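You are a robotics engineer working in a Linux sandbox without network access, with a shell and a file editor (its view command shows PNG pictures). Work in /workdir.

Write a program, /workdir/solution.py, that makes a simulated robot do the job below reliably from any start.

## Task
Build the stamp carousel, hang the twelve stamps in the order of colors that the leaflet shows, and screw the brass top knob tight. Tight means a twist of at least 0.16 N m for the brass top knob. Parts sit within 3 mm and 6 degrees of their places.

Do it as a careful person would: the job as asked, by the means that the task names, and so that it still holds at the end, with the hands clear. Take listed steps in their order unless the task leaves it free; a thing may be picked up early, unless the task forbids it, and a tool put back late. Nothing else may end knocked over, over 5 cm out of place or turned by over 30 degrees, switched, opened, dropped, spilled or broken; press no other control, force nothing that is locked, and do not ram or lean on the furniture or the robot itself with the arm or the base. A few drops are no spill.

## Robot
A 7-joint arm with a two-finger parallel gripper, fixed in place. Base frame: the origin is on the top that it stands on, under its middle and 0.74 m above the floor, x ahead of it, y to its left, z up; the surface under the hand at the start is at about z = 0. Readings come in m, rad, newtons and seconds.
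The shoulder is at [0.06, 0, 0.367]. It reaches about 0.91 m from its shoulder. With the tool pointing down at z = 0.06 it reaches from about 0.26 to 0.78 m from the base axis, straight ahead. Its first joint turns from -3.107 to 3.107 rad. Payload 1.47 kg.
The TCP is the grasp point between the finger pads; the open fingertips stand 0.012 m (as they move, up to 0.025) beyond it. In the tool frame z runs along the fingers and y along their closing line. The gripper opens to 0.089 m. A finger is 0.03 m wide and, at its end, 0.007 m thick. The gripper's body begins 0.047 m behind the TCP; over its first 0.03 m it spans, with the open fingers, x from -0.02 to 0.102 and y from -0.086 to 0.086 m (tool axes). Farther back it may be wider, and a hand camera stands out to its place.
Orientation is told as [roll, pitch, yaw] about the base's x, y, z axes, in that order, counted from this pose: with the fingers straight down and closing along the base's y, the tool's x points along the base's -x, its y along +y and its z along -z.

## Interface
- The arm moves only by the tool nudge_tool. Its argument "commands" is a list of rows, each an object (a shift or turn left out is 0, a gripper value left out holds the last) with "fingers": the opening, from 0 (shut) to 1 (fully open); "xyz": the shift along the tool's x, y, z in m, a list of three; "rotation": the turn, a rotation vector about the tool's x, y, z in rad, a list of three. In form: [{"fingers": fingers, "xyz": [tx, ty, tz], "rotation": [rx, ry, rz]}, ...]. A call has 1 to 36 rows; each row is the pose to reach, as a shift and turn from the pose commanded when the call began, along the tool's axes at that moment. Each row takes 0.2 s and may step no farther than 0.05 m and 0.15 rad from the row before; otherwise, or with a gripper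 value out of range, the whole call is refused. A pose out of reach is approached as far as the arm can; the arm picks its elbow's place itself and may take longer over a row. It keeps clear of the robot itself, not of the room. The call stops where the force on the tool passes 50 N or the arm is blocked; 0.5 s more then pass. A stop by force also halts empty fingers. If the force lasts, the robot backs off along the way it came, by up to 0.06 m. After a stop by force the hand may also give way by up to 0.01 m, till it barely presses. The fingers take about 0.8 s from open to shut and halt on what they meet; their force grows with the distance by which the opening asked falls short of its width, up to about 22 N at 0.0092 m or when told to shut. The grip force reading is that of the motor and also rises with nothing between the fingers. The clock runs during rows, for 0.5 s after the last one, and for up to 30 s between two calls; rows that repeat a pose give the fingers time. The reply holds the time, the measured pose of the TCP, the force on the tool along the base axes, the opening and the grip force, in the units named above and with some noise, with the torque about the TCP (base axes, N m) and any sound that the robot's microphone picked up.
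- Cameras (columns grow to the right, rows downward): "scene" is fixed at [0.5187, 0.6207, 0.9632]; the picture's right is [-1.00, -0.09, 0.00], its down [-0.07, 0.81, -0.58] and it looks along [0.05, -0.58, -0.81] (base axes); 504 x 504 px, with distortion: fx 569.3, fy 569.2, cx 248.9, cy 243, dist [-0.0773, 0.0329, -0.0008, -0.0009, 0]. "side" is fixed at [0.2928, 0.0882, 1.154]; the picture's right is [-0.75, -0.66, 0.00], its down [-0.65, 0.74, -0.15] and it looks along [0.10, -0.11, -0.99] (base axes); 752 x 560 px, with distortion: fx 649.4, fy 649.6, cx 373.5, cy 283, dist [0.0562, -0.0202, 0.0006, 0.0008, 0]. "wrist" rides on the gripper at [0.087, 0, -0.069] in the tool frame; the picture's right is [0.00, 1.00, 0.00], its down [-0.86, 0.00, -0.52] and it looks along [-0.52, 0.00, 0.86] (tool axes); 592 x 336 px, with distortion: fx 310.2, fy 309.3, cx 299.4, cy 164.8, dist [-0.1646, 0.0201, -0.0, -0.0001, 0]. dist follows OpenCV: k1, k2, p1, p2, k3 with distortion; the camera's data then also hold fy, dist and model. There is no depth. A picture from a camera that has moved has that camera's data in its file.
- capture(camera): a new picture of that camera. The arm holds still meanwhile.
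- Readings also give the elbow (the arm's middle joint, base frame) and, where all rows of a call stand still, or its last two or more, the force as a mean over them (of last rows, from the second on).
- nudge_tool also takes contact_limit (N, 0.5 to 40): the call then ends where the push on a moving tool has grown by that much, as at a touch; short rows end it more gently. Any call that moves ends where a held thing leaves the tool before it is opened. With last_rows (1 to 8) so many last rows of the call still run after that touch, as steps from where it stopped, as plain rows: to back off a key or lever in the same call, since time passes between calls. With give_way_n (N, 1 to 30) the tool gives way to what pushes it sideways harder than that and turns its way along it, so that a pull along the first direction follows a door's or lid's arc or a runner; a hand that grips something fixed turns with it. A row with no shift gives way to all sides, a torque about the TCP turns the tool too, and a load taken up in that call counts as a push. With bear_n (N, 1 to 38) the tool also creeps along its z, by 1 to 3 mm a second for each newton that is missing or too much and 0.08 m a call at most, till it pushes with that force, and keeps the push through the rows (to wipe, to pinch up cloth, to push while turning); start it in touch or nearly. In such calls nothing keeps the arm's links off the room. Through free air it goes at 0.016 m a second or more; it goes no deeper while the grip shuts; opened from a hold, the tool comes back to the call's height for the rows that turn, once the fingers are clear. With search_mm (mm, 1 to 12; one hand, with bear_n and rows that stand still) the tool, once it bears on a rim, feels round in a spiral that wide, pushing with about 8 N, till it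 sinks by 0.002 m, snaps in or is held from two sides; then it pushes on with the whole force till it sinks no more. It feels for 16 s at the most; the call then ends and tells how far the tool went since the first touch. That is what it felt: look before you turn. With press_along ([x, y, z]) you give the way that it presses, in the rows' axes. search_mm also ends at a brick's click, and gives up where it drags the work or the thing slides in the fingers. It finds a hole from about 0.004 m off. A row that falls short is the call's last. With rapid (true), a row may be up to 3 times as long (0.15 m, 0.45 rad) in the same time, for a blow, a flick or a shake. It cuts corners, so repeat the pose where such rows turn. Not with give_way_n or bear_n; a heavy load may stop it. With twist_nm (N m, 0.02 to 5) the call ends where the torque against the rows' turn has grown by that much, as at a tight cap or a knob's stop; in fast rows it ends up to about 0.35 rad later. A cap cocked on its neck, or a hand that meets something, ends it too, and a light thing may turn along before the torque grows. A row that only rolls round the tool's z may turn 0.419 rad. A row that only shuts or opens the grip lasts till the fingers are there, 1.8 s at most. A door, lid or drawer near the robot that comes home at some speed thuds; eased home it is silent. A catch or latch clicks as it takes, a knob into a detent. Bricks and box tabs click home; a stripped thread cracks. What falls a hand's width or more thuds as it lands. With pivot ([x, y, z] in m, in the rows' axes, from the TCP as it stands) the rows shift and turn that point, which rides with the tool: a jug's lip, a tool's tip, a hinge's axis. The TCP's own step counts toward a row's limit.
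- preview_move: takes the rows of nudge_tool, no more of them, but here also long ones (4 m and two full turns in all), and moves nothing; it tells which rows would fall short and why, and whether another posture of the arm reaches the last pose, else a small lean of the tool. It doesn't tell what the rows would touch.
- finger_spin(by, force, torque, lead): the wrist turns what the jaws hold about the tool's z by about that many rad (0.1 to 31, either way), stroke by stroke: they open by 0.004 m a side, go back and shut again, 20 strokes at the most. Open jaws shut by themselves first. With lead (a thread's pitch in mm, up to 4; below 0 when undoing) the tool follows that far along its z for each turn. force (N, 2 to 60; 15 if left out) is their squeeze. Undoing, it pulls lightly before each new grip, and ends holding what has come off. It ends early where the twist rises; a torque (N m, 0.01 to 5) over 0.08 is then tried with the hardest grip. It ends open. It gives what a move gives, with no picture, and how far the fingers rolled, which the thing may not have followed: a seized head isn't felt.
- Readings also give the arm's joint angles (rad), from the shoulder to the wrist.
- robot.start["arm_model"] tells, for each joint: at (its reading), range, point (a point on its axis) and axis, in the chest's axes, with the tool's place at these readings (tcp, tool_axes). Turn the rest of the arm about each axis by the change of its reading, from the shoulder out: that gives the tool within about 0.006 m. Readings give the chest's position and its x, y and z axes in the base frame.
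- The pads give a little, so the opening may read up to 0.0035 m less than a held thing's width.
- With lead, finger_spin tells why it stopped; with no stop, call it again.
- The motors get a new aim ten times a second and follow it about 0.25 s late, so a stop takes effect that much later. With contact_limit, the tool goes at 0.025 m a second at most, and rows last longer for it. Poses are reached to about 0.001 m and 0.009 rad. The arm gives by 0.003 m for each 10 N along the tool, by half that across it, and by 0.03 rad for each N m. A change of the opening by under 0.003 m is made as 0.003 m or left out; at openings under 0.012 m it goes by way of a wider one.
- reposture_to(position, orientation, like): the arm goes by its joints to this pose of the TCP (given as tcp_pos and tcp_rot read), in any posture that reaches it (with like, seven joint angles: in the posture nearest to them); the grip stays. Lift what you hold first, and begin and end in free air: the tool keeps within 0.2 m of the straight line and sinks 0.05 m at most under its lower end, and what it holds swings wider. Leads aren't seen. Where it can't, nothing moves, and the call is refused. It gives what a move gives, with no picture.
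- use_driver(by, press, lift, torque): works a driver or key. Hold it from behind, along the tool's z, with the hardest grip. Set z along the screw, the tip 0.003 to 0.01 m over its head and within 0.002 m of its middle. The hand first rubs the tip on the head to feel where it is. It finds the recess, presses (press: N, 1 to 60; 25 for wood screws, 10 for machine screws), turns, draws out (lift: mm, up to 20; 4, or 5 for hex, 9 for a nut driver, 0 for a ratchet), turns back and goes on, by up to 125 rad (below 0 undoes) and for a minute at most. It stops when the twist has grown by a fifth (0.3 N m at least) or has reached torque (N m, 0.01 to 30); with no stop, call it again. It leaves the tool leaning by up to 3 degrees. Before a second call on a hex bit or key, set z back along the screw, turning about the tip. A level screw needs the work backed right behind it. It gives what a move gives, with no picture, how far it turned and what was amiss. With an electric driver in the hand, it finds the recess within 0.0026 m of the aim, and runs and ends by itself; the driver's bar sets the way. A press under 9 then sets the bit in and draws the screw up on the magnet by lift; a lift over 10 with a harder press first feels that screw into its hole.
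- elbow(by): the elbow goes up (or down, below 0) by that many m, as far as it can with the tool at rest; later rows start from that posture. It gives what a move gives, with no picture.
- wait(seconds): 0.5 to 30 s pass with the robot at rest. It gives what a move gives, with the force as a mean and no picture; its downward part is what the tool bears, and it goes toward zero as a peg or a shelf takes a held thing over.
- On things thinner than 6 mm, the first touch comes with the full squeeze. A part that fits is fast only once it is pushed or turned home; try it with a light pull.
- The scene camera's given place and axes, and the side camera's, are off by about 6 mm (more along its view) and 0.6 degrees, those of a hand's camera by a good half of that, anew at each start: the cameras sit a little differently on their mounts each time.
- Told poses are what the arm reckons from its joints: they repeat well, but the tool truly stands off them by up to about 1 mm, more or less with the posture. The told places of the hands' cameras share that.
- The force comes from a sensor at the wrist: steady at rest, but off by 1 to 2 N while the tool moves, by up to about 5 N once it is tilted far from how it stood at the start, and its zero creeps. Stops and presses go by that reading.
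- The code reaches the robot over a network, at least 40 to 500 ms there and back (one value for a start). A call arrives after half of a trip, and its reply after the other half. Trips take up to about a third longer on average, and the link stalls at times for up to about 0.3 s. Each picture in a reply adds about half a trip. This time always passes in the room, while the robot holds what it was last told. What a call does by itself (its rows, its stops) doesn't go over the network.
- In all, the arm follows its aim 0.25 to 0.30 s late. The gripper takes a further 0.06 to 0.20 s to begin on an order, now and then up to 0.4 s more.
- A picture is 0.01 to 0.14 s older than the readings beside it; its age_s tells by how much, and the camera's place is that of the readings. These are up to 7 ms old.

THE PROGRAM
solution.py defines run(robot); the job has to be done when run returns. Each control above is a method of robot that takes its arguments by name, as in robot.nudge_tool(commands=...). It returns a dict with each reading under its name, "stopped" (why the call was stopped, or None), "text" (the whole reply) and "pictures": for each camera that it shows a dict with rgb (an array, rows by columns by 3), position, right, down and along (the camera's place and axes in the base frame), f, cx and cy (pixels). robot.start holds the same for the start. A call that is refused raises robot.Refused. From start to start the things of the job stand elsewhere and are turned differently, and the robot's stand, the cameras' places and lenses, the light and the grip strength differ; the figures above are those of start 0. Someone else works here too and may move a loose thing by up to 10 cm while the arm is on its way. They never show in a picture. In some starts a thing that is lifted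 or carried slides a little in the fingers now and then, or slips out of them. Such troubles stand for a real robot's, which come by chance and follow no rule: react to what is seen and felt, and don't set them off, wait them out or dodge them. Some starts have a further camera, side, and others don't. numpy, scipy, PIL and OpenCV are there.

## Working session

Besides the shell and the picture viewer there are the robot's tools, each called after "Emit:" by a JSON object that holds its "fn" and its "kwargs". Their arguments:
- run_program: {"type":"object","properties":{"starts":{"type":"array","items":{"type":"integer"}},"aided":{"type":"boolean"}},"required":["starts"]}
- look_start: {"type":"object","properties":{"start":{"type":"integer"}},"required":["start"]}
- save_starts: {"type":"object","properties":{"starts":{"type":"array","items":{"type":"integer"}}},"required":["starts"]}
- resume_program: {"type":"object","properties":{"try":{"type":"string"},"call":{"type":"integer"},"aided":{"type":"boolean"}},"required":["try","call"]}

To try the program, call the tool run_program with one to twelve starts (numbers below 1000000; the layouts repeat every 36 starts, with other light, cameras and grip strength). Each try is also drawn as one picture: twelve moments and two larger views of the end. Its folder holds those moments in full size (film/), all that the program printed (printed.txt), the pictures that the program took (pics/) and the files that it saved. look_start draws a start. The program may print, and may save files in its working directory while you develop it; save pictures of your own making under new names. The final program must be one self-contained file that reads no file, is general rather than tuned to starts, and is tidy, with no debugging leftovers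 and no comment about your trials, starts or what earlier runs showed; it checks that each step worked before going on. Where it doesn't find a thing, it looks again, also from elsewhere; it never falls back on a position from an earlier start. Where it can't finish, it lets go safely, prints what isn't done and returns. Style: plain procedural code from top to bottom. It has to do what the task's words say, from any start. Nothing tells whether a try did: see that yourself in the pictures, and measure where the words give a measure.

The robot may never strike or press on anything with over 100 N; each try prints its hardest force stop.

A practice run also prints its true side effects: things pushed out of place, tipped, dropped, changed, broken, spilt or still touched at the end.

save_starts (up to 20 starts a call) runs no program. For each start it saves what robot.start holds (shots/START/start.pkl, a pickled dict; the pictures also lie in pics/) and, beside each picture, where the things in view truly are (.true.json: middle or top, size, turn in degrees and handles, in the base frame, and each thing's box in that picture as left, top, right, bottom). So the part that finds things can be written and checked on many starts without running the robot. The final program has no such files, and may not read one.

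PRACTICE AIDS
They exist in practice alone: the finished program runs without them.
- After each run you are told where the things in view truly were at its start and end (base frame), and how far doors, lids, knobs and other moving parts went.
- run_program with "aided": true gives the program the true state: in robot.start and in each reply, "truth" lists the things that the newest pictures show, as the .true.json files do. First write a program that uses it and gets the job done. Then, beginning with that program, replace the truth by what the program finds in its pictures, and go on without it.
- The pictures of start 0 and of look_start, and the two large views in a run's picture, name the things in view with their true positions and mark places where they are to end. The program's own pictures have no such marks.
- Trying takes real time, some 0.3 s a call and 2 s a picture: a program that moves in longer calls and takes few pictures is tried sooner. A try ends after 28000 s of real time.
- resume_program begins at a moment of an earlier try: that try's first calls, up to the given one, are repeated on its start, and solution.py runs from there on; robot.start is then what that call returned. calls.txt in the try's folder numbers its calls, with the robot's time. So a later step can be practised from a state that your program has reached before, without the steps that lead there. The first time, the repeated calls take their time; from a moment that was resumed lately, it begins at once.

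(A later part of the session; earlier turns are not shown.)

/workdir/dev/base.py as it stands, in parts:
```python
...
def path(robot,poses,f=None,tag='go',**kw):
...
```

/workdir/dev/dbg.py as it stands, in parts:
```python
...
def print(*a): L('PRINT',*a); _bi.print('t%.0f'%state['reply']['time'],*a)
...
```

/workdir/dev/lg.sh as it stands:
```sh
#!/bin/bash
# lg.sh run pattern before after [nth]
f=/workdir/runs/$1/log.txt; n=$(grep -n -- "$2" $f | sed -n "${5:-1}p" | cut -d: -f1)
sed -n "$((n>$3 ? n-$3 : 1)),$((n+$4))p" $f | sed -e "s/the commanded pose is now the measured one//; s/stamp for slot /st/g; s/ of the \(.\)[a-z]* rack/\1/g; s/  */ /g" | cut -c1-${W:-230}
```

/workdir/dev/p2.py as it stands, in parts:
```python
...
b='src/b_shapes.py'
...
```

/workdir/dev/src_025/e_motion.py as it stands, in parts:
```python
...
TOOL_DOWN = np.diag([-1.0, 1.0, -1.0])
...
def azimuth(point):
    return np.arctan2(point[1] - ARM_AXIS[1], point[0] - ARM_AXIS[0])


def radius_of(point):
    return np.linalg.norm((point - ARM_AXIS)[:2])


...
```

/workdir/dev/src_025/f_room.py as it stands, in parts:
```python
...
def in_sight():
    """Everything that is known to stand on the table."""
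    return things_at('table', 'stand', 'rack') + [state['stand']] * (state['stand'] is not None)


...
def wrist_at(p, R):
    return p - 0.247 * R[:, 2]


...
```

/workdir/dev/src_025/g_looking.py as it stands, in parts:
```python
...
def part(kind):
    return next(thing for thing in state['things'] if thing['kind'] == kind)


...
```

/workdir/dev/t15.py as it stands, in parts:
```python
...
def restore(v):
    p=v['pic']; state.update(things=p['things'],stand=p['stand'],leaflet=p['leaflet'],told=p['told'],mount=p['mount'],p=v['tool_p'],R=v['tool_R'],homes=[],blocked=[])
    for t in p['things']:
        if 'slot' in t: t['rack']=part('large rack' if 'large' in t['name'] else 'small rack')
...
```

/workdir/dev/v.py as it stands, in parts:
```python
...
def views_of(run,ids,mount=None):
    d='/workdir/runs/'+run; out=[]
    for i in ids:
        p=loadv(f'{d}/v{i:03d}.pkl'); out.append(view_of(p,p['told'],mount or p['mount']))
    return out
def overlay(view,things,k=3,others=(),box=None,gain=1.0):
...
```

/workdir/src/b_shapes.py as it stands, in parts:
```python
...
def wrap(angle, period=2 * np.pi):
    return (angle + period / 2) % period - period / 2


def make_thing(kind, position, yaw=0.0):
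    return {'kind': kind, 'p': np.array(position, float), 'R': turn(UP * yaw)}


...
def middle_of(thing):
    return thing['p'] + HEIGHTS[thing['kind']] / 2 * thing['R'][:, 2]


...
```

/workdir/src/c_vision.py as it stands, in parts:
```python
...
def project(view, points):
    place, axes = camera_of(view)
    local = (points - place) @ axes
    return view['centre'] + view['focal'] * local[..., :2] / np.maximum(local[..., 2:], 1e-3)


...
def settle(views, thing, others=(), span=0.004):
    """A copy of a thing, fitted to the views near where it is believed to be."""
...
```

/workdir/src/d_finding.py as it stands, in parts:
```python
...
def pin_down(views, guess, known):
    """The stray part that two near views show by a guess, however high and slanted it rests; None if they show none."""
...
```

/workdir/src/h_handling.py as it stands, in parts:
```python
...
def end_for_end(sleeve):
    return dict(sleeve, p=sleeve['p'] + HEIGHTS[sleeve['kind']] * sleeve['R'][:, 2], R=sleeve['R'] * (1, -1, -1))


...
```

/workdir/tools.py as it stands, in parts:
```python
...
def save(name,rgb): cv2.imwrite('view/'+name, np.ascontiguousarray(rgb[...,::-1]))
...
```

```bash
cd /workdir; W=170 bash dev/lg.sh 027_start8 '> fetch' 0 95 1 | grep -v "picture\|^large\|^mount" | sed -n 1,100p
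```

```text
> fetch knob@[0.5961 0.3818 0.004 ]
>> pick knob@[0.5961 0.3818 0.004 ]
>>> plan_grasp knob@[0.5961 0.3818 0.004 ]
<<< plan_grasp {'cost': 0.195, 'yaw': -1.631, 'lean': 0.0, 'opening': 0.046, 'room': 0.032}
>>> restore_posture [0.5961 0.3818 0.1076]
 [27] nudge2 t100 [0.2436, -0.3611, 0.2248] [0.0, -0.18, -1.68] F [0.6, 0.5, -0.3] w 0.0889 q [-0.3, -0.2, -0.8, 2.6, -0.4, 0.6, -2.2]
 [28] elbow0 t101 [0.2431, -0.3615, 0.2243] [0.0, -0.17, -1.68] F [0.4, 0.5, -0.3] w 0.0889 q [-0.3, -0.2, -0.8, 2.5, -0.4, 0.6, -2.2] out of reach, approached as far as 
 [29] repos0 t102 [0.2432, -0.3613, 0.2246] [0.0, -0.17, -1.68] F [0.3, 0.4, -0.1] w 0.0889 q [-0.7, -0.1, -0.3, 2.6, -0.3, 0.6, -2.3]
 [30] nudge27 t108 [0.5945, 0.383, 0.1075] [0.0, 0.0, -1.63] F [0.2, 0.0, 0.0] w 0.0463 q [0.5, 0.9, 0.2, 1.3, -0.2, 0.9, -0.8]
 [32] nudge16 t113 [0.5958, 0.3815, 0.032] [0.0, -0.0, -1.62] F [0.0, -0.1, 0.2] w 0.0463 q [0.5, 1.1, 0.2, 1.3, -0.2, 0.8, -0.8]
 [33] nudge1 t114 [0.5952, 0.3812, 0.0319] [-0.01, 0.0, -1.62] F [0.1, -0.1, 0.1] w 0.0276 q [0.5, 1.1, 0.2, 1.3, -0.2, 0.8, -0.8]
>>> lift
 [34] nudge6 t116 [0.5953, 0.3806, 0.0973] [-0.01, 0.0, -1.62] F [0.1, -0.1, -1.2] w 0.0276 q [0.5, 0.9, 0.2, 1.3, -0.2, 0.9, -0.8]
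<<< lift part seen: 0.9293 [0.0009 0.0003 0. ]
<< pick True
> put_down
 [35] nudge13 t120 [0.3548, 0.225, 0.0563] [0.0, -0.0, -0.95] F [0.0, -0.3, -1.1] w 0.0276 q [0.3, 0.4, 0.2, 2.6, -0.4, 0.2, -1.2]
 [36] nudge12 t122 [0.3541, 0.2239, 0.0278] [0.0, -0.0, -0.94] F [-0.1, -0.7, 0.9] w 0.0276 q [0.4, 0.5, 0.1, 2.5, -0.5, 0.1, -1.2] stopped in row 10: touch
>> release table
 [37] nudge1 t124 [0.3539, 0.2249, 0.0279] [0.0, -0.0, -0.94] F [-0.1, -0.2, -0.2] w 0.0393 q [0.4, 0.5, 0.1, 2.5, -0.5, 0.1, -1.2]
 [38] nudge6 t126 [0.3539, 0.2237, 0.0876] [0.0, -0.0, -0.94] F [0.3, -0.1, -0.1] w 0.0393 q [0.2, 0.3, 0.4, 2.6, -0.3, 0.3, -1.3]
> plan_grasp knob@[0.3538 0.2244 0.0234]
< plan_grasp {'cost': 16.557, 'yaw': -0.398, 'lean': -0.95, 'opening': 0.04, 'room': 0.028}
 [39] nudge12 t129 [0.4228, 0.197, 0.0824] [0.0, 0.95, -0.4] F [1.2, -1.8, -0.2] w 0.0393 q [-0.2, 0.9, 0.6, 1.7, 0.1, 1.4, -2.5]
 [40] nudge17 t133 [0.3654, 0.2189, 0.0388] [-0.0, 0.95, -0.4] F [1.2, -1.9, 0.1] w 0.0393 q [-0.2, 1.0, 0.6, 1.9, 0.1, 1.2, -2.5]
 [41] nudge1 t134 [0.3656, 0.2188, 0.0391] [0.01, 0.95, -0.39] F [1.5, -1.3, 1.0] w 0.0273 q [-0.2, 1.0, 0.6, 1.9, 0.1, 1.1, -2.5]
> lift
 [42] nudge6 t136 [0.3653, 0.2193, 0.1043] [0.0, 0.95, -0.4] F [1.2, -1.6, -0.9] w 0.0273 q [-0.3, 0.8, 0.6, 2.0, 0.2, 1.2, -2.5]
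> put_down
 [43] nudge16 t141 [0.3295, 0.2338, 0.0571] [-0.0, -0.62, -0.34] F [0.2, 1.6, -1.5] w 0.0273 q [0.5, 0.4, 0.4, 2.6, -1.7, 0.8, -0.4]
 [44] nudge12 t144 [0.3276, 0.234, 0.0294] [-0.0, -0.62, -0.35] F [-0.3, 1.6, 0.2] w 0.0273 q [0.5, 0.5, 0.4, 2.5, -1.7, 0.8, -0.3] stopped in row 10: touch
>> release table
 [45] nudge1 t145 [0.3276, 0.234, 0.0293] [-0.0, -0.62, -0.35] F [0.1, 1.6, -0.5] w 0.0385 q [0.5, 0.5, 0.4, 2.5, -1.7, 0.8, -0.3]
 [46] nudge6 t147 [0.2944, 0.2458, 0.0776] [-0.0, -0.62, -0.35] F [0.2, 1.3, -0.4] w 0.0385 q [0.5, 0.3, 0.5, 2.6, -1.5, 0.8, -0.4]
> plan_grasp knob@[0.3424 0.2286 0.0139]
< plan_grasp {'cost': 7.629, 'yaw': -0.348, 'lean': -0.85, 'opening': 0.04, 'room': 0.02}
 [47] nudge15 t151 [0.4178, 0.2016, 0.0788] [0.01, 0.85, -0.34] F [0.9, -1.6, -0.1] w 0.0385 q [-0.3, 0.9, 0.6, 1.8, 0.0, 1.3, -2.5]
 [48] nudge17 t155 [0.3644, 0.2205, 0.0293] [-0.0, 0.85, -0.35] F [1.3, -1.6, 0.1] w 0.0385 q [-0.3, 1.0, 0.6, 2.0, -0.0, 1.1, -2.5]
 [49] nudge1 t156 [0.3645, 0.2204, 0.0293] [-0.0, 0.85, -0.35] F [1.5, -1.8, 0.2] w 0.0273 q [-0.3, 1.0, 0.6, 2.0, -0.0, 1.1, -2.5]
> lift
 [50] nudge6 t158 [0.3648, 0.2207, 0.0952] [-0.0, 0.85, -0.35] F [1.1, -1.5, -1.0] w 0.0273 q [-0.3, 0.8, 0.7, 2.0, 0.0, 1.2, -2.4]
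> put_down
>> restore_posture [0.3652 0.2207 0.0592]
 [51] nudge2 t161 [0.3642, 0.2204, 0.1335] [-0.0, 0.85, -0.35] F [0.8, -1.6, -1.2] w 0.0273 q [-0.4, 0.7, 0.8, 2.0, 0.1, 1.2, -2.4]
 [52] elbow0 t163 [0.3647, 0.2206, 0.1339] [-0.0, 0.85, -0.35] F [1.1, -1.7, -0.9] w 0.0273 q [0.2, 0.5, 0.1, 2.0, 0.4, 1.3, -2.7] out of reach, approached as far as the 
 [53] repos0 t164 [0.3645, 0.2208, 0.134] [-0.0, 0.85, -0.35] F [0.9, -1.5, -1.1] w 0.0273 q [-0.0, 0.6, 0.4, 2.0, 0.3, 1.3, -2.6]
 [54] nudge3 t165 [0.3662, 0.2207, 0.0591] [-0.0, 0.85, -0.35] F [1.2, -1.7, -0.5] w 0.0273 q [0.0, 0.8, 0.3, 2.0, 0.3, 1.1, -2.7]
 [55] nudge12 t168 [0.3647, 0.2204, 0.0292] [0.01, 0.85, -0.34] F [0.7, -2.0, 0.7] w 0.0273 q [0.0, 0.8, 0.3, 2.0, 0.3, 1.1, -2.7] stopped in row 10: touch
>> release table
 [56] nudge1 t169 [0.3647, 0.2205, 0.0292] [0.01, 0.85, -0.34] F [0.8, -1.5, 0.3] w 0.0387 q [0.0, 0.8, 0.3, 2.0, 0.3, 1.1, -2.7]
 [57] nudge6 t171 [0.4075, 0.2049, 0.0687] [0.01, 0.85, -0.34] F [1.0, -1.4, -0.2] w 0.0387 q [-0.0, 0.8, 0.3, 1.8, 0.3, 1.2, -2.7]
> plan_grasp knob@[0.3425 0.2286 0.0138]
< plan_grasp {'cost': 7.632, 'yaw': -0.349, 'lean': -0.85, 'opening': 0.04, 'room': 0.02}
 [58] nudge3 t172 [0.4177, 0.2016, 0.0796] [-0.0, 0.85, -0.35] F [0.7, -1.4, 0.1] w 0.0387 q [-0.0, 0.8, 0.3, 1.8, 0.2, 1.3, -2.6]
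 [59] nudge17 t177 [0.3638, 0.2208, 0.0294] [-0.0, 0.85, -0.35] F [1.1, -1.6, 0.0] w 0.0387 q [0.0, 0.8, 0.3, 2.0, 0.3, 1.1, -2.7]
 [60] nudge1 t178 [0.3638, 0.2208, 0.0294] [-0.0, 0.85, -0.35] F [1.0, -1.6, 0.2] w 0.0268 q [0.0, 0.8, 0.3, 2.0, 0.3, 1.1, -2.7]
> lift
 [61] nudge6 t180 [0.3631, 0.2208, 0.0934] [-0.0, 0.85, -0.35] F [0.9, -1.5, -1.1] w 0.0268 q [-0.0, 0.7, 0.4, 2.0, 0.3, 1.2, -2.6]
> put_down
 [62] nudge4 t183 [0.3645, 0.2213, 0.06] [-0.0, 0.85, -0.35] F [1.2, -1.5, -1.0] w 0.0268 q [-0.0, 0.8, 0.4, 2.0, 0.3, 1.1, -2.6]
 [63] nudge12 t186 [0.3649, 0.221, 0.0294] [-0.0, 0.85, -0.35] F [1.1, -2.2, 0.6] w 0.0268 q [0.0, 0.8, 0.3, 2.0, 0.3, 1.1, -2.7] stopped in row 10: touch
>> release table
 [64] nudge1 t187 [0.3649, 0.221, 0.0294] [-0.0, 0.85, -0.35] F [0.9, -1.6, 0.1] w 0.0387 q [0.0, 0.8, 0.3, 2.0, 0.3, 1.1, -2.7]
 [65] nudge6 t189 [0.407, 0.2052, 0.0691] [-0.0, 0.85, -0.35] F [0.7, -1.5, -0.1] w 0.0387 q [-0.0, 0.8, 0.3, 1.8, 0.2, 1.2, -2.7]
PRINT ON HEAD [0.3436 0.2287 0.0138] [ 0.9401 -0.341 0.0002]
> thread knob@[0.3436 0.2287 0.0138]
>> fetch knob@[0.3436 0.2287 0.0138]
>>> pick knob@[0.3436 0.2287 0.0138]
>>>> hunt knob@[0.3436 0.2287 0.0138]
 [66] nudge9 t192 [0.2898, 0.255, 0.2341] [0.0, -0.05, -0.44] F [0.2, 0.1, -0.2] w 0.0889 q [0.3, -0.4, 0.6, 2.6, 0.2, 0.8, -2.0]
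 [68] nudge12 t196 [0.3744, 0.2932, 0.2333] [0.0, -0.05, -1.85] F [-0.1, 0.0, 0.2] w 0.0889 q [0.0, 0.0, 0.7, 2.3, -0.1, 0.9, -0.5]
>>>>> restore_posture [0.3593 0.2501 0.1641]
 [70] nudge1 t199 [0.3741, 0.2934, 0.2582] [0.0, -0.05, -1.85] F [0.2, 0.1, -0.4] w 0.0889 q [0.0, -0.0, 0.7, 2.3, -0.0, 0.9, -0.5]
 [71] elbow0 t200 [0.3741, 0.2936, 0.258] [0.0, -0.05, -1.85] F [0.2, 0.2, -0.3] w 0.0889 q [0.0, -0.0, 0.7, 2.3, -0.0, 0.9, -0.5] out of reach, approached as far as the 
 [72] repos0 t202 [0.3741, 0.2936, 0.2581] [0.0, -0.05, -1.85] F [0.1, 0.2, -0.4] w 0.0889 q [0.0, -0.0, 0.7, 2.3, -0.0, 0.9, -0.5]
 [73] nudge5 t204 [0.3585, 0.2504, 0.1637] [-0.0, -0.06, -1.84] F [0.3, 0.2, 0.0] w 0.0889 q [0.0, 0.1, 0.7, 2.5, -0.1, 0.6, -0.5]
 [75] nudge12 t207 [0.333, 0.2366, 0.1642] [0.0, -0.05, -0.44] F [0.1, 0.3, -0.3] w 0.0889 q [0.0, -0.1, 0.7, 2.7, -0.0, 0.5, -2.0]
<<<< hunt 1 stray seen: knob@[0.3574 0.2381 0.018 ] 0.6494 knob@[0.3646 0.2217 0.0137] 0.7421 [-0.9379 0.347 -0.0049]
>>>> plan_grasp knob@[0.3646 0.2217 0.0137]
<<<< plan_grasp {'cost': 8.424, 'yaw': 2.787, 'lean': -0.75, 'opening': 0.04, 'room': 0.023}
 [77] nudge26 t215 [0.296, 0.2465, 0.0851] [0.0, 0.75, 2.79] F [-0.2, 1.6, -0.9] w 0.04 q [0.3, 0.4, 0.8, 2.6, -1.5, 1.1, 2.8]
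 [79] nudge17 t220 [0.3453, 0.2274, 0.0307] [0.0, 0.75, 2.79] F [-0.1, 1.8, -0.9] w 0.04 q [0.3, 0.7, 0.6, 2.5, -1.8, 1.1, 2.9]
 [80] nudge1 t221 [0.3452, 0.2276, 0.0307] [0.0, 0.75, 2.79] F [-0.1, 1.8, -0.8] w 0.0273 q [0.3, 0.7, 0.6, 2.5, -1.8, 1.1, 2.9]
>>>> lift
 [81] nudge6 t223 [0.3451, 0.2275, 0.0957] [0.0, 0.75, 2.79] F [0.3, 1.8, -1.9] w 0.0273 q [0.2, 0.4, 0.8, 2.6, -1.6, 1.0, 2.7]
<<<< lift part seen: 0.6492 [0.0005 0.001 0.0007]
<<< pick True
>>> put_down
>>>> restore_posture [0.3625 0.2216 0.0615]
 [82] nudge2 t226 [0.3453, 0.2273, 0.1377] [0.0, 0.75, 2.79] F [0.0, 1.7, -1.8] w 0.0273 q [0.1, 0.2, 0.8, 2.7, -1.5, 0.8, 2.6]
```

```bash
cd /workdir; W=220 bash dev/lg.sh 027_start23 'forearm on' 14 6 1; for s in 13 35; do grep -n "stand seen\|rod seen\|find_stand" runs/027_start$s/log.txt | cut -c1-170 | head -14; done
```

```text
 [223] nudge1 t577 [0.0054, 0.2295, 0.1784] [0.03, -0.45, -0.45] F [0.8, 0.5, -0.6] w 0.0888 q [3.0, -0.4, -1.0, 2.7, -0.7, 1.2, -0.1]
 [224] elbow0 t578 [0.0054, 0.2294, 0.1784] [0.03, -0.46, -0.45] F [0.8, 0.7, -0.4] w 0.0888 q [3.0, -0.4, -1.0, 2.7, -0.7, 1.2, -0.1] out of reach, approached as far as the arm can: row 1
 REFUSED reposture_to it found no way there; nothing moved
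 [225] nudge5 t580 [0.0054, 0.2293, 0.1783] [0.03, -0.46, -0.45] F [0.5, 0.4, -0.4] w 0.0888 q [3.0, -0.4, -1.0, 2.7, -0.7, 1.2, -0.1] out of reach, approached as far as the arm can: row 1 (row 1: the arm would meet the 
>>>>> restore_posture [-0.0132 0.2141 0.135 ]
 [226] nudge1 t581 [0.0055, 0.229, 0.2035] [0.03, -0.45, -0.45] F [0.5, 0.7, -0.1] w 0.0888 q [2.9, -0.5, -0.9, 2.7, -0.6, 1.3, -0.2]
 [227] elbow0 t582 [0.0056, 0.2292, 0.2033] [0.03, -0.46, -0.45] F [0.3, 0.3, -0.3] w 0.0888 q [2.9, -0.5, -0.9, 2.7, -0.6, 1.3, -0.2] out of reach, approached as far as the arm can: row 1
 REFUSED reposture_to it found no way there; nothing moved
 [228] nudge5 t583 [0.0055, 0.2292, 0.2034] [0.03, -0.46, -0.45] F [0.5, 0.7, -0.4] w 0.0888 q [2.9, -0.5, -0.9, 2.7, -0.6, 1.3, -0.2] out of reach, approached as far as the arm can: row 1 (row 1: the arm would meet the 
>>>>> restore_posture [ 0.1884 -0.1935 0.1539]
 [229] nudge1 t584 [0.0059, 0.2287, 0.2287] [0.03, -0.45, -0.45] F [0.3, 0.3, -0.3] w 0.0888 q [2.9, -0.6, -0.8, 2.7, -0.6, 1.4, -0.1]
 [230] elbow0 t585 [0.006, 0.2287, 0.2284] [0.03, -0.46, -0.45] F [0.6, 0.8, -0.6] w 0.0888 q [2.9, -0.6, -0.8, 2.7, -0.6, 1.4, -0.1] out of reach, approached as far as the arm can: row 1
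 REFUSED reposture_to it found no way there; nothing moved
<<<<< restore_posture 11 stray seen: knob@[0.0773 0.2143 0.018 ] 0.5071
 [231] nudge27 t593 [0.2579, -0.1256, 0.1717] [0.01, -0.32, 3.04] F [-0.3, -0.5, -0.1] w 0.0888 q [0.8, -0.9, -1.3, 2.7, -0.9, 1.4, 0.4] the forearm leant on something, up to 67 N hardest press of base, trunk or arm so f
PRINT Trying again: the arm was stopped on its way: stopped in row 24: the arm was blocked (forearm on something outside); .
> thread knob@[0.3498 0.2672 0.014 ]
>> fetch knob@[0.3498 0.2672 0.014 ]
>>> pick knob@[0.3498 0.2672 0.014 ]
>>>> hunt knob@[0.3498 0.2672 0.014 ]
>>>>> restore_posture [0.3647 0.3261 0.2341]
25:>>> find_stand 1
30:<<< find_stand True
35:<< measure_rod  rod seen: 0.9029 0.9029 [-0. -0.  0.] [0.4623 0.0683 0.    ]
2132:<< has_stayed True -1.4 stand seen: 0.8564 [ 0.0005 -0.0015  0.    ]
2171:<< has_stayed True -1.4 stand seen: 0.8805 [ 0.0003 -0.0013  0.    ]
33:<< measure_rod  rod seen: 0.8951 0.8951 [-0.  0.  0.] [0.4283 0.002  0.    ]
207:<< has_stayed True -1.4 stand seen: 0.9154 [ 0.0006 -0.0013  0.    ]
283:<< has_stayed True -1.4 stand seen: 0.9189 [ 0.0007 -0.0018  0.    ]
307:<< measure_rod  rod seen: 0.9103 0.9103 [ 0. -0.  0.] [0.4289 0.0019 0.    ]
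387:<< has_stayed True -1.4 stand seen: 0.9318 [ 0.0003 -0.0015  0.    ]
427:<< has_stayed True -1.4 stand seen: 0.9040 [ 0.0003 -0.0014  0.    ]
468:<< has_stayed True -1.4 stand seen: 0.9212 [ 0.0003 -0.0011  0.    ]
```

```bash
cd /workdir; cat > dev/t52.py <<'E'
import os; os.chdir('/workdir')
import sys,re; sys.path.insert(0,'/workdir/dev')
from v import *
for d in sorted(glob.glob('runs/%s_start*'%sys.argv[1])):
    txt=open(d+'/log.txt').read()
    m=re.search(r'rod seen: \S+ \S+ \[.*?\] \[(.*?)\]',txt)
    if not m: continue
    st=np.array(m[1].split(),float); rows=[]
    for m in re.finditer(r' t\d+ (\[[^\]]*\]) (\[[^\]]*\]) F .*? q (\[[^\]]*\])',txt):
        p=np.array(eval(m[1])); R=Rotation.from_euler('xyz',eval(m[2])).as_matrix()@TOOL_DOWN; q=eval(m[3]); w=wrist_at(p,R)
        rows.append([wrap(azimuth(w)-azimuth(st)),azimuth(w),radius_of(w),radius_of(p),q[0],q[1],q[2]])
    r=np.array(rows); print(d[5:],'stand az %.2f'%azimuth(st),'wrist rel az %.2f %.2f'%(r[:,0].min(),r[:,0].max()),'wr r min %.3f'%r[:,2].min(),'tcp r min %.3f'%r[:,3].min(),'q1',r[:,4].min(),r[:,4].max(),'q2 min',r[:,5].min(),'q3',r[:,6].min(),r[:,6].max())
E
python dev/t52.py '0[12][159]' | grep -v "^011\|^015"; grep -n "stray seen" runs/027_start23/log.txt | head -5 | cut -c1-400; cat dev/t47.py | head -30
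```

```text
116:<<<< hunt  1 stray seen: knob@[0.3525 0.2475 0.0175] 0.8174 knob@[0.3523 0.2452 0.0138] 0.6999 [-0.1003  0.9949 -0.0056]
172:<<<<< restore_posture  part seen: 0.5416 [-0.     -0.001   0.0002] 1 stray seen: knob@[0.3469 0.0157 0.0275] 0.6711 2 stray seen: knob@[0.505  0.1898 0.018 ] 0.6169
181:<<<< hunt  3 stray seen: knob@[0.3609 0.2598 0.0182] 0.5260 knob@[0.3503 0.2469 0.0137] 0.7593 [-0.0889  0.996  -0.0098]
297:<<<<< restore_posture  part seen: 0.5264 [-0.0001 -0.0011 -0.    ] 1 stray seen: knob@[0.3466 0.0161 0.0275] 0.6400 2 stray seen: knob@[0.3626 0.2687 0.018 ] 0.6234 3 stray seen: knob@[0.4312 0.1157 0.018 ] 0.5618 4 stray seen: knob@[0.6427 0.145  0.018 ] 0.6504 5 stray seen: knob@[0.6548 0.1314 0.018 ] 0.6349 6 stray seen: knob@[0.5641 0.2365 0.018 ] 0.6184 7 stray seen: knob@[0.6046 0.1892 0
318:<<<<< restore_posture  8 stray seen: knob@[0.3527 0.2528 0.0176] 0.8581 9 stray seen: knob@[0.5309 0.3144 0.018 ] 0.5913
import pickle,numpy as np,glob,re,ast
from scipy.spatial.transform import Rotation as Ro
np.set_printoptions(precision=3,suppress=True,linewidth=200)
M=pickle.load(open('/workdir/shots/0/start.pkl','rb'))['arm_model']
def fk(q):
    R,t=np.eye(3),np.zeros(3); pts=[]
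    for k in range(7):
        pts.append(R@M['point'][k]+t)
        r=Ro.from_rotvec(np.array(M['axis'][k])*(q[k]-M['at'][k])).as_matrix(); c=np.array(M['point'][k])
        t=R@(c-r@c)+t; R=R@r
    return R@M['tcp']+t+[0,0,.367],R@np.array(M['tool_axes']).T,np.array(pts)+[0,0,.367]
if __name__=='__main__':
  out=[]
  for f in sorted(glob.glob('/workdir/runs/0[12][0-9]_*/log.txt')):
    if int(f.split('/')[3][:3])<16: continue
    last=None
    for l in open(f):
        m=re.search(r'\] (nudge|repos|elbow|wait|finge)\d* t(\d+) (\[.*?\]) (\[.*?\]) F.* q (\[.*?\])',l)
        if not m: continue
        q=np.array(ast.literal_eval(m[5]))
        if m[1]=='repos' and last is not None:
            P=np.array([fk(last+s*(q-last))[0] for s in np.linspace(0,1,11)]); d=P-P[0]-np.outer(np.linspace(0,1,11),P[-1]-P[0])
            out.append((d[:,2].max(),d[:,2].min(),np.linalg.norm(d[:,:2],axis=1).max(),f.split('/')[3],m[2],m[3],last,q))
        if m[1]=='elbow': print('ELBOW',f,last,l[:200])
        last=q
  print(len(out))
  for o in sorted(out,key=lambda o:-max(o[0],-o[1],o[2]))[:24]: print('%.3f %.3f %.3f'%o[:3],*o[3:])
  a=np.array([o[:3] for o in out if int(o[4])>12]); print('mid-run',np.percentile(np.abs(a),[50,90,100],axis=0))Traceback (most recent call last):
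  File "/workdir/dev/t52.py", line 5, in <module>
    txt=open(d+'/log.txt').read()
        ~~~~^^^^^^^^^^^^^^
FileNotFoundError: [Errno 2] No such file or directory: 'runs/011_start0/log.txt'
```

Emit:
{"fn": "look_start", "kwargs": {"start": 23}}

```text
time: 0.0
tcp_pos: [0.4449, -0.1263, 0.3023]
tcp_rot: [0.0, 0.002, 0.003]
contact_force: [0.0, 0.0, 0.0]
moment: [0.0, 0.0, 0.0]
gripper_width: 0.0888
gripper_force: 0.1
joint angles: [-1.852, -0.908, 1.236, 2.243, 0.857, 1.389, 2.136]
elbow: [0.1689, 0.1979, 0.5612]
chest position: [-0.0002, 0.0001, 0.3672]
chest axes: [[1.0, 0.0, 0.0], [0.0, 1.0, 0.0], [0.0, 0.0, 1.0]]
pictures: runs/028_start23/pics/000_scene.png, runs/028_start23/pics/000_wrist.png, runs/028_start23/pics/000_side.png
```

```bash
cd /workdir; for r in 019 021 025; do python dev/t52.py $r; done; python - <<'E'
from PIL import Image
a=Image.open('/workdir/runs/028_start23/pics/000_scene.png').convert('RGB'); b=Image.open('/workdir/runs/028_start23/pics/000_side.png').convert('RGB')
im=Image.new('RGB',(a.width+b.width,max(a.height,b.height))); im.paste(a,(0,0)); im.paste(b,(a.width,0)); im.save('/workdir/view/a.png'); print(im.size)
E
```

```text
019_start100 stand az 0.06 wrist rel az -0.96 0.67 wr r min 0.222 tcp r min 0.196 q1 -1.0 1.0 q2 min -0.3 q3 -0.7 0.7
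019_start101 stand az 0.21 wrist rel az -1.18 0.61 wr r min 0.233 tcp r min 0.157 q1 -0.6 1.3 q2 min -0.5 q3 -1.0 1.2
019_start102 stand az -0.82 wrist rel az -0.83 0.74 wr r min 0.263 tcp r min 0.248 q1 -1.7 0.3 q2 min -0.4 q3 -0.8 0.6
019_start103 stand az 0.09 wrist rel az -0.85 0.74 wr r min 0.216 tcp r min 0.195 q1 -0.8 1.0 q2 min -0.4 q3 -0.8 0.7
019_start104 stand az -0.10 wrist rel az -0.91 0.74 wr r min 0.217 tcp r min 0.192 q1 -0.7 1.0 q2 min -0.6 q3 -1.0 1.2
019_start105 stand az 0.05 wrist rel az -0.83 0.79 wr r min 0.218 tcp r min 0.198 q1 -0.7 1.2 q2 min -0.6 q3 -0.7 0.7
019_start106 stand az 0.13 wrist rel az -0.78 0.69 wr r min 0.229 tcp r min 0.216 q1 -0.6 1.3 q2 min -0.6 q3 -1.1 0.5
019_start107 stand az 0.00 wrist rel az -1.07 0.84 wr r min 0.224 tcp r min 0.157 q1 -0.6 0.9 q2 min -0.6 q3 -0.8 1.2
019_start108 stand az -0.01 wrist rel az -1.02 0.81 wr r min 0.220 tcp r min 0.186 q1 -0.6 1.5 q2 min -0.6 q3 -1.1 1.2
019_start109 stand az -0.74 wrist rel az -0.90 0.67 wr r min 0.260 tcp r min 0.240 q1 -1.6 0.3 q2 min -0.3 q3 -1.0 0.7
019_start110 stand az -0.92 wrist rel az -1.05 1.08 wr r min 0.226 tcp r min 0.236 q1 -2.0 0.9 q2 min -0.9 q3 -1.0 1.1
019_start111 stand az 0.06 wrist rel az -0.97 0.66 wr r min 0.222 tcp r min 0.195 q1 -0.7 1.2 q2 min -0.3 q3 -0.9 0.9
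021_start13 stand az 0.12 wrist rel az -0.97 0.75 wr r min 0.217 tcp r min 0.195 q1 -1.0 1.3 q2 min -0.5 q3 -0.8 1.0
021_start15 stand az 0.08 wrist rel az -0.94 0.66 wr r min 0.223 tcp r min 0.193 q1 -0.4 1.1 q2 min -0.6 q3 -0.8 1.1
021_start17 stand az 0.14 wrist rel az -0.90 0.53 wr r min 0.266 tcp r min 0.244 q1 -1.6 0.4 q2 min -0.3 q3 -0.3 2.1
021_start21 stand az 0.04 wrist rel az -1.09 1.11 wr r min 0.223 tcp r min 0.196 q1 -2.8 0.9 q2 min -0.6 q3 -1.0 2.7
021_start23 stand az 0.26 wrist rel az -1.15 1.76 wr r min 0.238 tcp r min 0.147 q1 -1.8 2.2 q2 min -0.9 q3 -1.2 1.1
021_start26 stand az 0.14 wrist rel az -1.05 0.63 wr r min 0.233 tcp r min 0.156 q1 -0.5 1.1 q2 min -0.6 q3 -0.8 1.1
021_start3 stand az 0.06 wrist rel az -1.05 1.04 wr r min 0.242 tcp r min 0.176 q1 -1.5 1.4 q2 min -0.7 q3 -1.1 1.2
021_start5 stand az 0.06 wrist rel az -1.30 0.87 wr r min 0.232 tcp r min 0.139 q1 -0.9 1.8 q2 min -0.7 q3 -1.0 1.2
021_start7 stand az -0.09 wrist rel az -0.88 1.15 wr r min 0.217 tcp r min 0.189 q1 -0.9 1.6 q2 min -0.8 q3 -2.2 1.1
021_start9 stand az 0.07 wrist rel az -1.15 0.73 wr r min 0.249 tcp r min 0.164 q1 -1.1 1.2 q2 min -0.5 q3 -1.0 0.8
025_start12 stand az 1.04 wrist rel az -0.92 0.81 wr r min 0.259 tcp r min 0.221 q1 0.2 1.7 q2 min -0.5 q3 -0.8 0.8
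025_start13 stand az 0.12 wrist rel az -0.97 0.76 wr r min 0.216 tcp r min 0.196 q1 -1.0 1.1 q2 min -0.7 q3 -1.0 1.0
025_start17 stand az 0.14 wrist rel az -0.91 0.78 wr r min 0.267 tcp r min 0.245 q1 -2.4 0.6 q2 min -0.5 q3 -0.4 2.5
025_start22 stand az -0.76 wrist rel az -0.83 0.75 wr r min 0.263 tcp r min 0.243 q1 -1.6 0.1 q2 min -0.5 q3 -1.1 0.8
025_start23 stand az 0.26 wrist rel az -1.09 0.65 wr r min 0.237 tcp r min 0.164 q1 -1.8 1.1 q2 min -0.9 q3 -1.1 1.1
025_start28 stand az -0.09 wrist rel az -0.88 1.15 wr r min 0.243 tcp r min 0.195 q1 -0.8 1.6 q2 min -0.7 q3 -1.1 0.9
025_start4 stand az -0.82 wrist rel az -0.70 0.73 wr r min 0.265 tcp r min 0.247 q1 -1.8 0.1 q2 min -0.4 q3 -0.9 0.8
025_start6 stand az 0.21 wrist rel az -0.92 0.71 wr r min 0.240 tcp r min 0.166 q1 -0.9 1.1 q2 min -0.4 q3 -1.0 1.0
(1256, 560)
```

View /workdir/view/a.png

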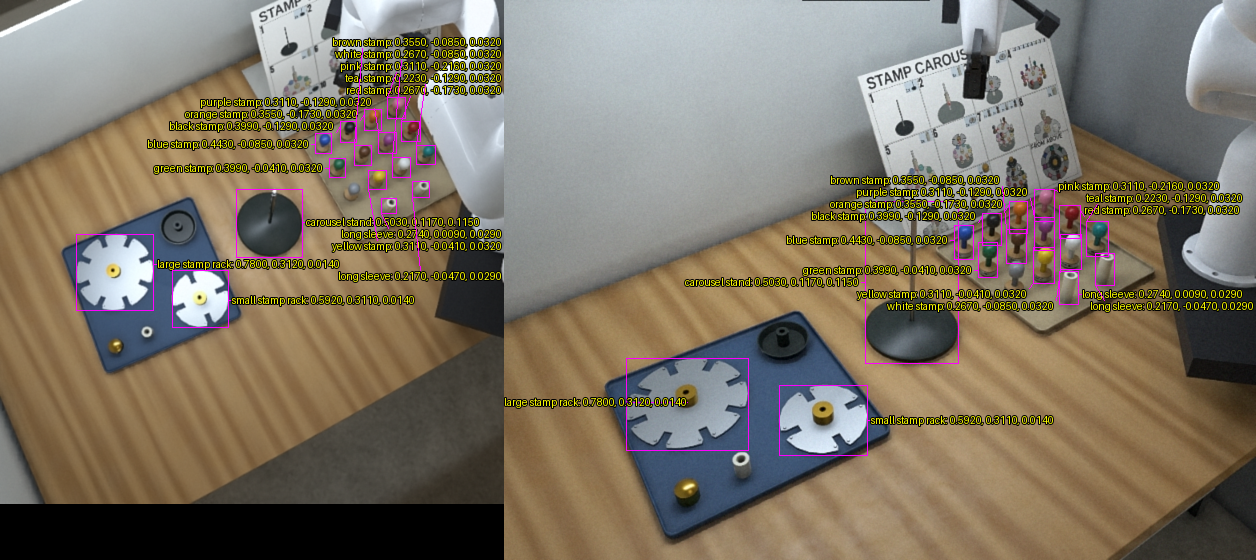

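```bash
cd /workdir; grep -c REFUSED runs/019*/log.txt runs/021*/log.txt runs/025*/log.txt | tr '\n' ' '; echo; sed -n 100,185p runs/027_start23/log.txt | grep -v "nudge\|elbow\|repos" | cut -c1-260
```

```text
runs/019_start100/log.txt:0 runs/019_start101/log.txt:0 runs/019_start102/log.txt:0 runs/019_start103/log.txt:0 runs/019_start104/log.txt:0 runs/019_start105/log.txt:0 runs/019_start106/log.txt:0 runs/019_start107/log.txt:0 runs/019_start108/log.txt:0 runs/019_start109/log.txt:0 runs/019_start110/log.txt:0 runs/019_start111/log.txt:0 runs/021_start13/log.txt:0 runs/021_start15/log.txt:0 runs/021_start17/log.txt:0 runs/021_start21/log.txt:4 runs/021_start23/log.txt:4 runs/021_start26/log.txt:0 runs/021_start3/log.txt:0 runs/021_start5/log.txt:0 runs/021_start7/log.txt:0 runs/021_start9/log.txt:0 runs/025_start12/log.txt:0 runs/025_start13/log.txt:0 runs/025_start17/log.txt:0 runs/025_start22/log.txt:0 runs/025_start23/log.txt:0 runs/025_start28/log.txt:0 runs/025_start4/log.txt:0 runs/025_start6/log.txt:0 
>> release table
PRINT ON HEAD [0.35   0.2674 0.0139] [ 0.0894 -0.996   0.0012]
> thread knob@[0.35   0.2674 0.0139]
>> fetch knob@[0.35   0.2674 0.0139]
>>> pick knob@[0.35   0.2674 0.0139]
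>>>> hunt knob@[0.35   0.2674 0.0139]
   [68] picture v013 wrist 
   [70] picture v014 wrist 
   [72] picture v015 wrist 
   [74] picture v016 wrist 
<<<< hunt  1 stray seen: knob@[0.3525 0.2475 0.0175] 0.8174 knob@[0.3523 0.2452 0.0138] 0.6999 [-0.1003  0.9949 -0.0056]
>>>> plan_grasp knob@[0.3523 0.2452 0.0138]
<<<< plan_grasp {'cost': 8.21, 'yaw': 1.671, 'lean': -0.85, 'opening': 0.04, 'room': 0.02}
   [76] picture v017 wrist 
>>>> lift
<<<< lift  part seen: 0.6937 [ 0.0002 -0.0005  0.0003]
<<< pick True
>>> put_down
>>>> release table
>>> pick knob@[0.3498 0.2667 0.014 ]
>>>> plan_grasp knob@[0.3498 0.2667 0.014 ]
<<<< plan_grasp {'cost': 7.606, 'yaw': -1.482, 'lean': -0.85, 'opening': 0.04, 'room': 0.02}
   [85] picture v018 wrist 
>>>> lift
<<<< lift  part seen: 0.5647 [ 0.0012 -0.0017  0.0016]
<<< pick True
>>> put_down
>>>> release table
>>> pick knob@[0.3499 0.2667 0.014 ]
>>>> plan_grasp knob@[0.3499 0.2667 0.014 ]
<<<< plan_grasp {'cost': 7.61, 'yaw': -1.479, 'lean': -0.85, 'opening': 0.04, 'room': 0.02}
   [94] picture v019 wrist 
>>>> hunt knob@[0.3499 0.2667 0.014 ]
   [96] picture v020 wrist 
   [98] picture v021 wrist 
   [100] picture v022 wrist 
   [102] picture v023 wrist 
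   [104] picture v024 wrist 
   [106] picture v025 wrist 
>>>>> restore_posture [0.3266 0.2656 0.1643]
<<<<< restore_posture  part seen: 0.5416 [-0.     -0.001   0.0002] 1 stray seen: knob@[0.3469 0.0157 0.0275] 0.6711 2 stray seen: knob@[0.505  0.1898 0.018 ] 0.6169
   [111] picture v026 wrist 
>>>>> restore_posture [0.3531 0.2816 0.1643]
   [116] picture v027 wrist 
<<<< hunt  3 stray seen: knob@[0.3609 0.2598 0.0182] 0.5260 knob@[0.3503 0.2469 0.0137] 0.7593 [-0.0889  0.996  -0.0098]
>>>> plan_grasp knob@[0.3503 0.2469 0.0137]
<<<< plan_grasp {'cost': 8.213, 'yaw': 1.66, 'lean': -0.85, 'opening': 0.04, 'room': 0.02}
   [118] picture v028 wrist 
```

```bash
cd /workdir/dev && cat > t53.py <<'E'
import os; os.chdir('/workdir')
import sys; sys.path.insert(0,'/workdir/dev')
from t15 import *
ims=[]
for ids in ((15,16),(26,27),(17,),(19,)):
    vs=views_of('027_start23',ids); restore(vs[0])
    known=[t for t in in_sight() if t['kind']!='knob']
    g=make_thing('knob',[0.351,0.256,0.004])
    f=pin_down(vs,g,known) if len(vs)>1 else settle(vs,part('knob'),known,0.012); print(ids,'pin',f['p'],f['R'][:,2],f['match'],f['shown'])
    s=settle(vs,end_for_end(f),known,0.006); print('   flipped',s['p'],s['R'][:,2],round(s['match'],3))
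    for v in vs:
        c=project(v,middle_of(f)).astype(int); r=25 if len(vs)>1 else 50; box=(c[0]-r,c[1]-r,c[0]+r,c[1]+r)
        ims.append(np.vstack([overlay(v,x,100//r,box=box) for x in ([],[f],[s])]))
from PIL import Image
Image.fromarray(np.hstack(ims)).save('view/a.png')
E
python t53.py
```

```text
(15, 16) pin [0.3523 0.2452 0.0138] [-0.0997  0.995  -0.0059] 0.7090908 1.0
   flipped [0.3505 0.2633 0.0135] [ 0.1066 -0.9943 -0.0017] 0.541
(26, 27) pin [0.3503 0.2469 0.0137] [-0.0886  0.996  -0.0098] 0.75537455 1.0
   flipped [0.3488 0.2648 0.0132] [ 0.0744 -0.9972  0.0104] 0.767
(17,) pin [0.3529 0.2449 0.0138] [-0.092   0.9958 -0.001 ] 0.6937384 1.0
   flipped [0.3514 0.2632 0.0137] [ 0.0757 -0.9971 -0.0103] 0.597
(19,) pin [0.3489 0.2667 0.0139] [ 0.0871 -0.9962 -0.0038] 0.541592 1.0
   flipped [0.3509 0.2477 0.0138] [-0.0794  0.9968 -0.0109] 0.433
```

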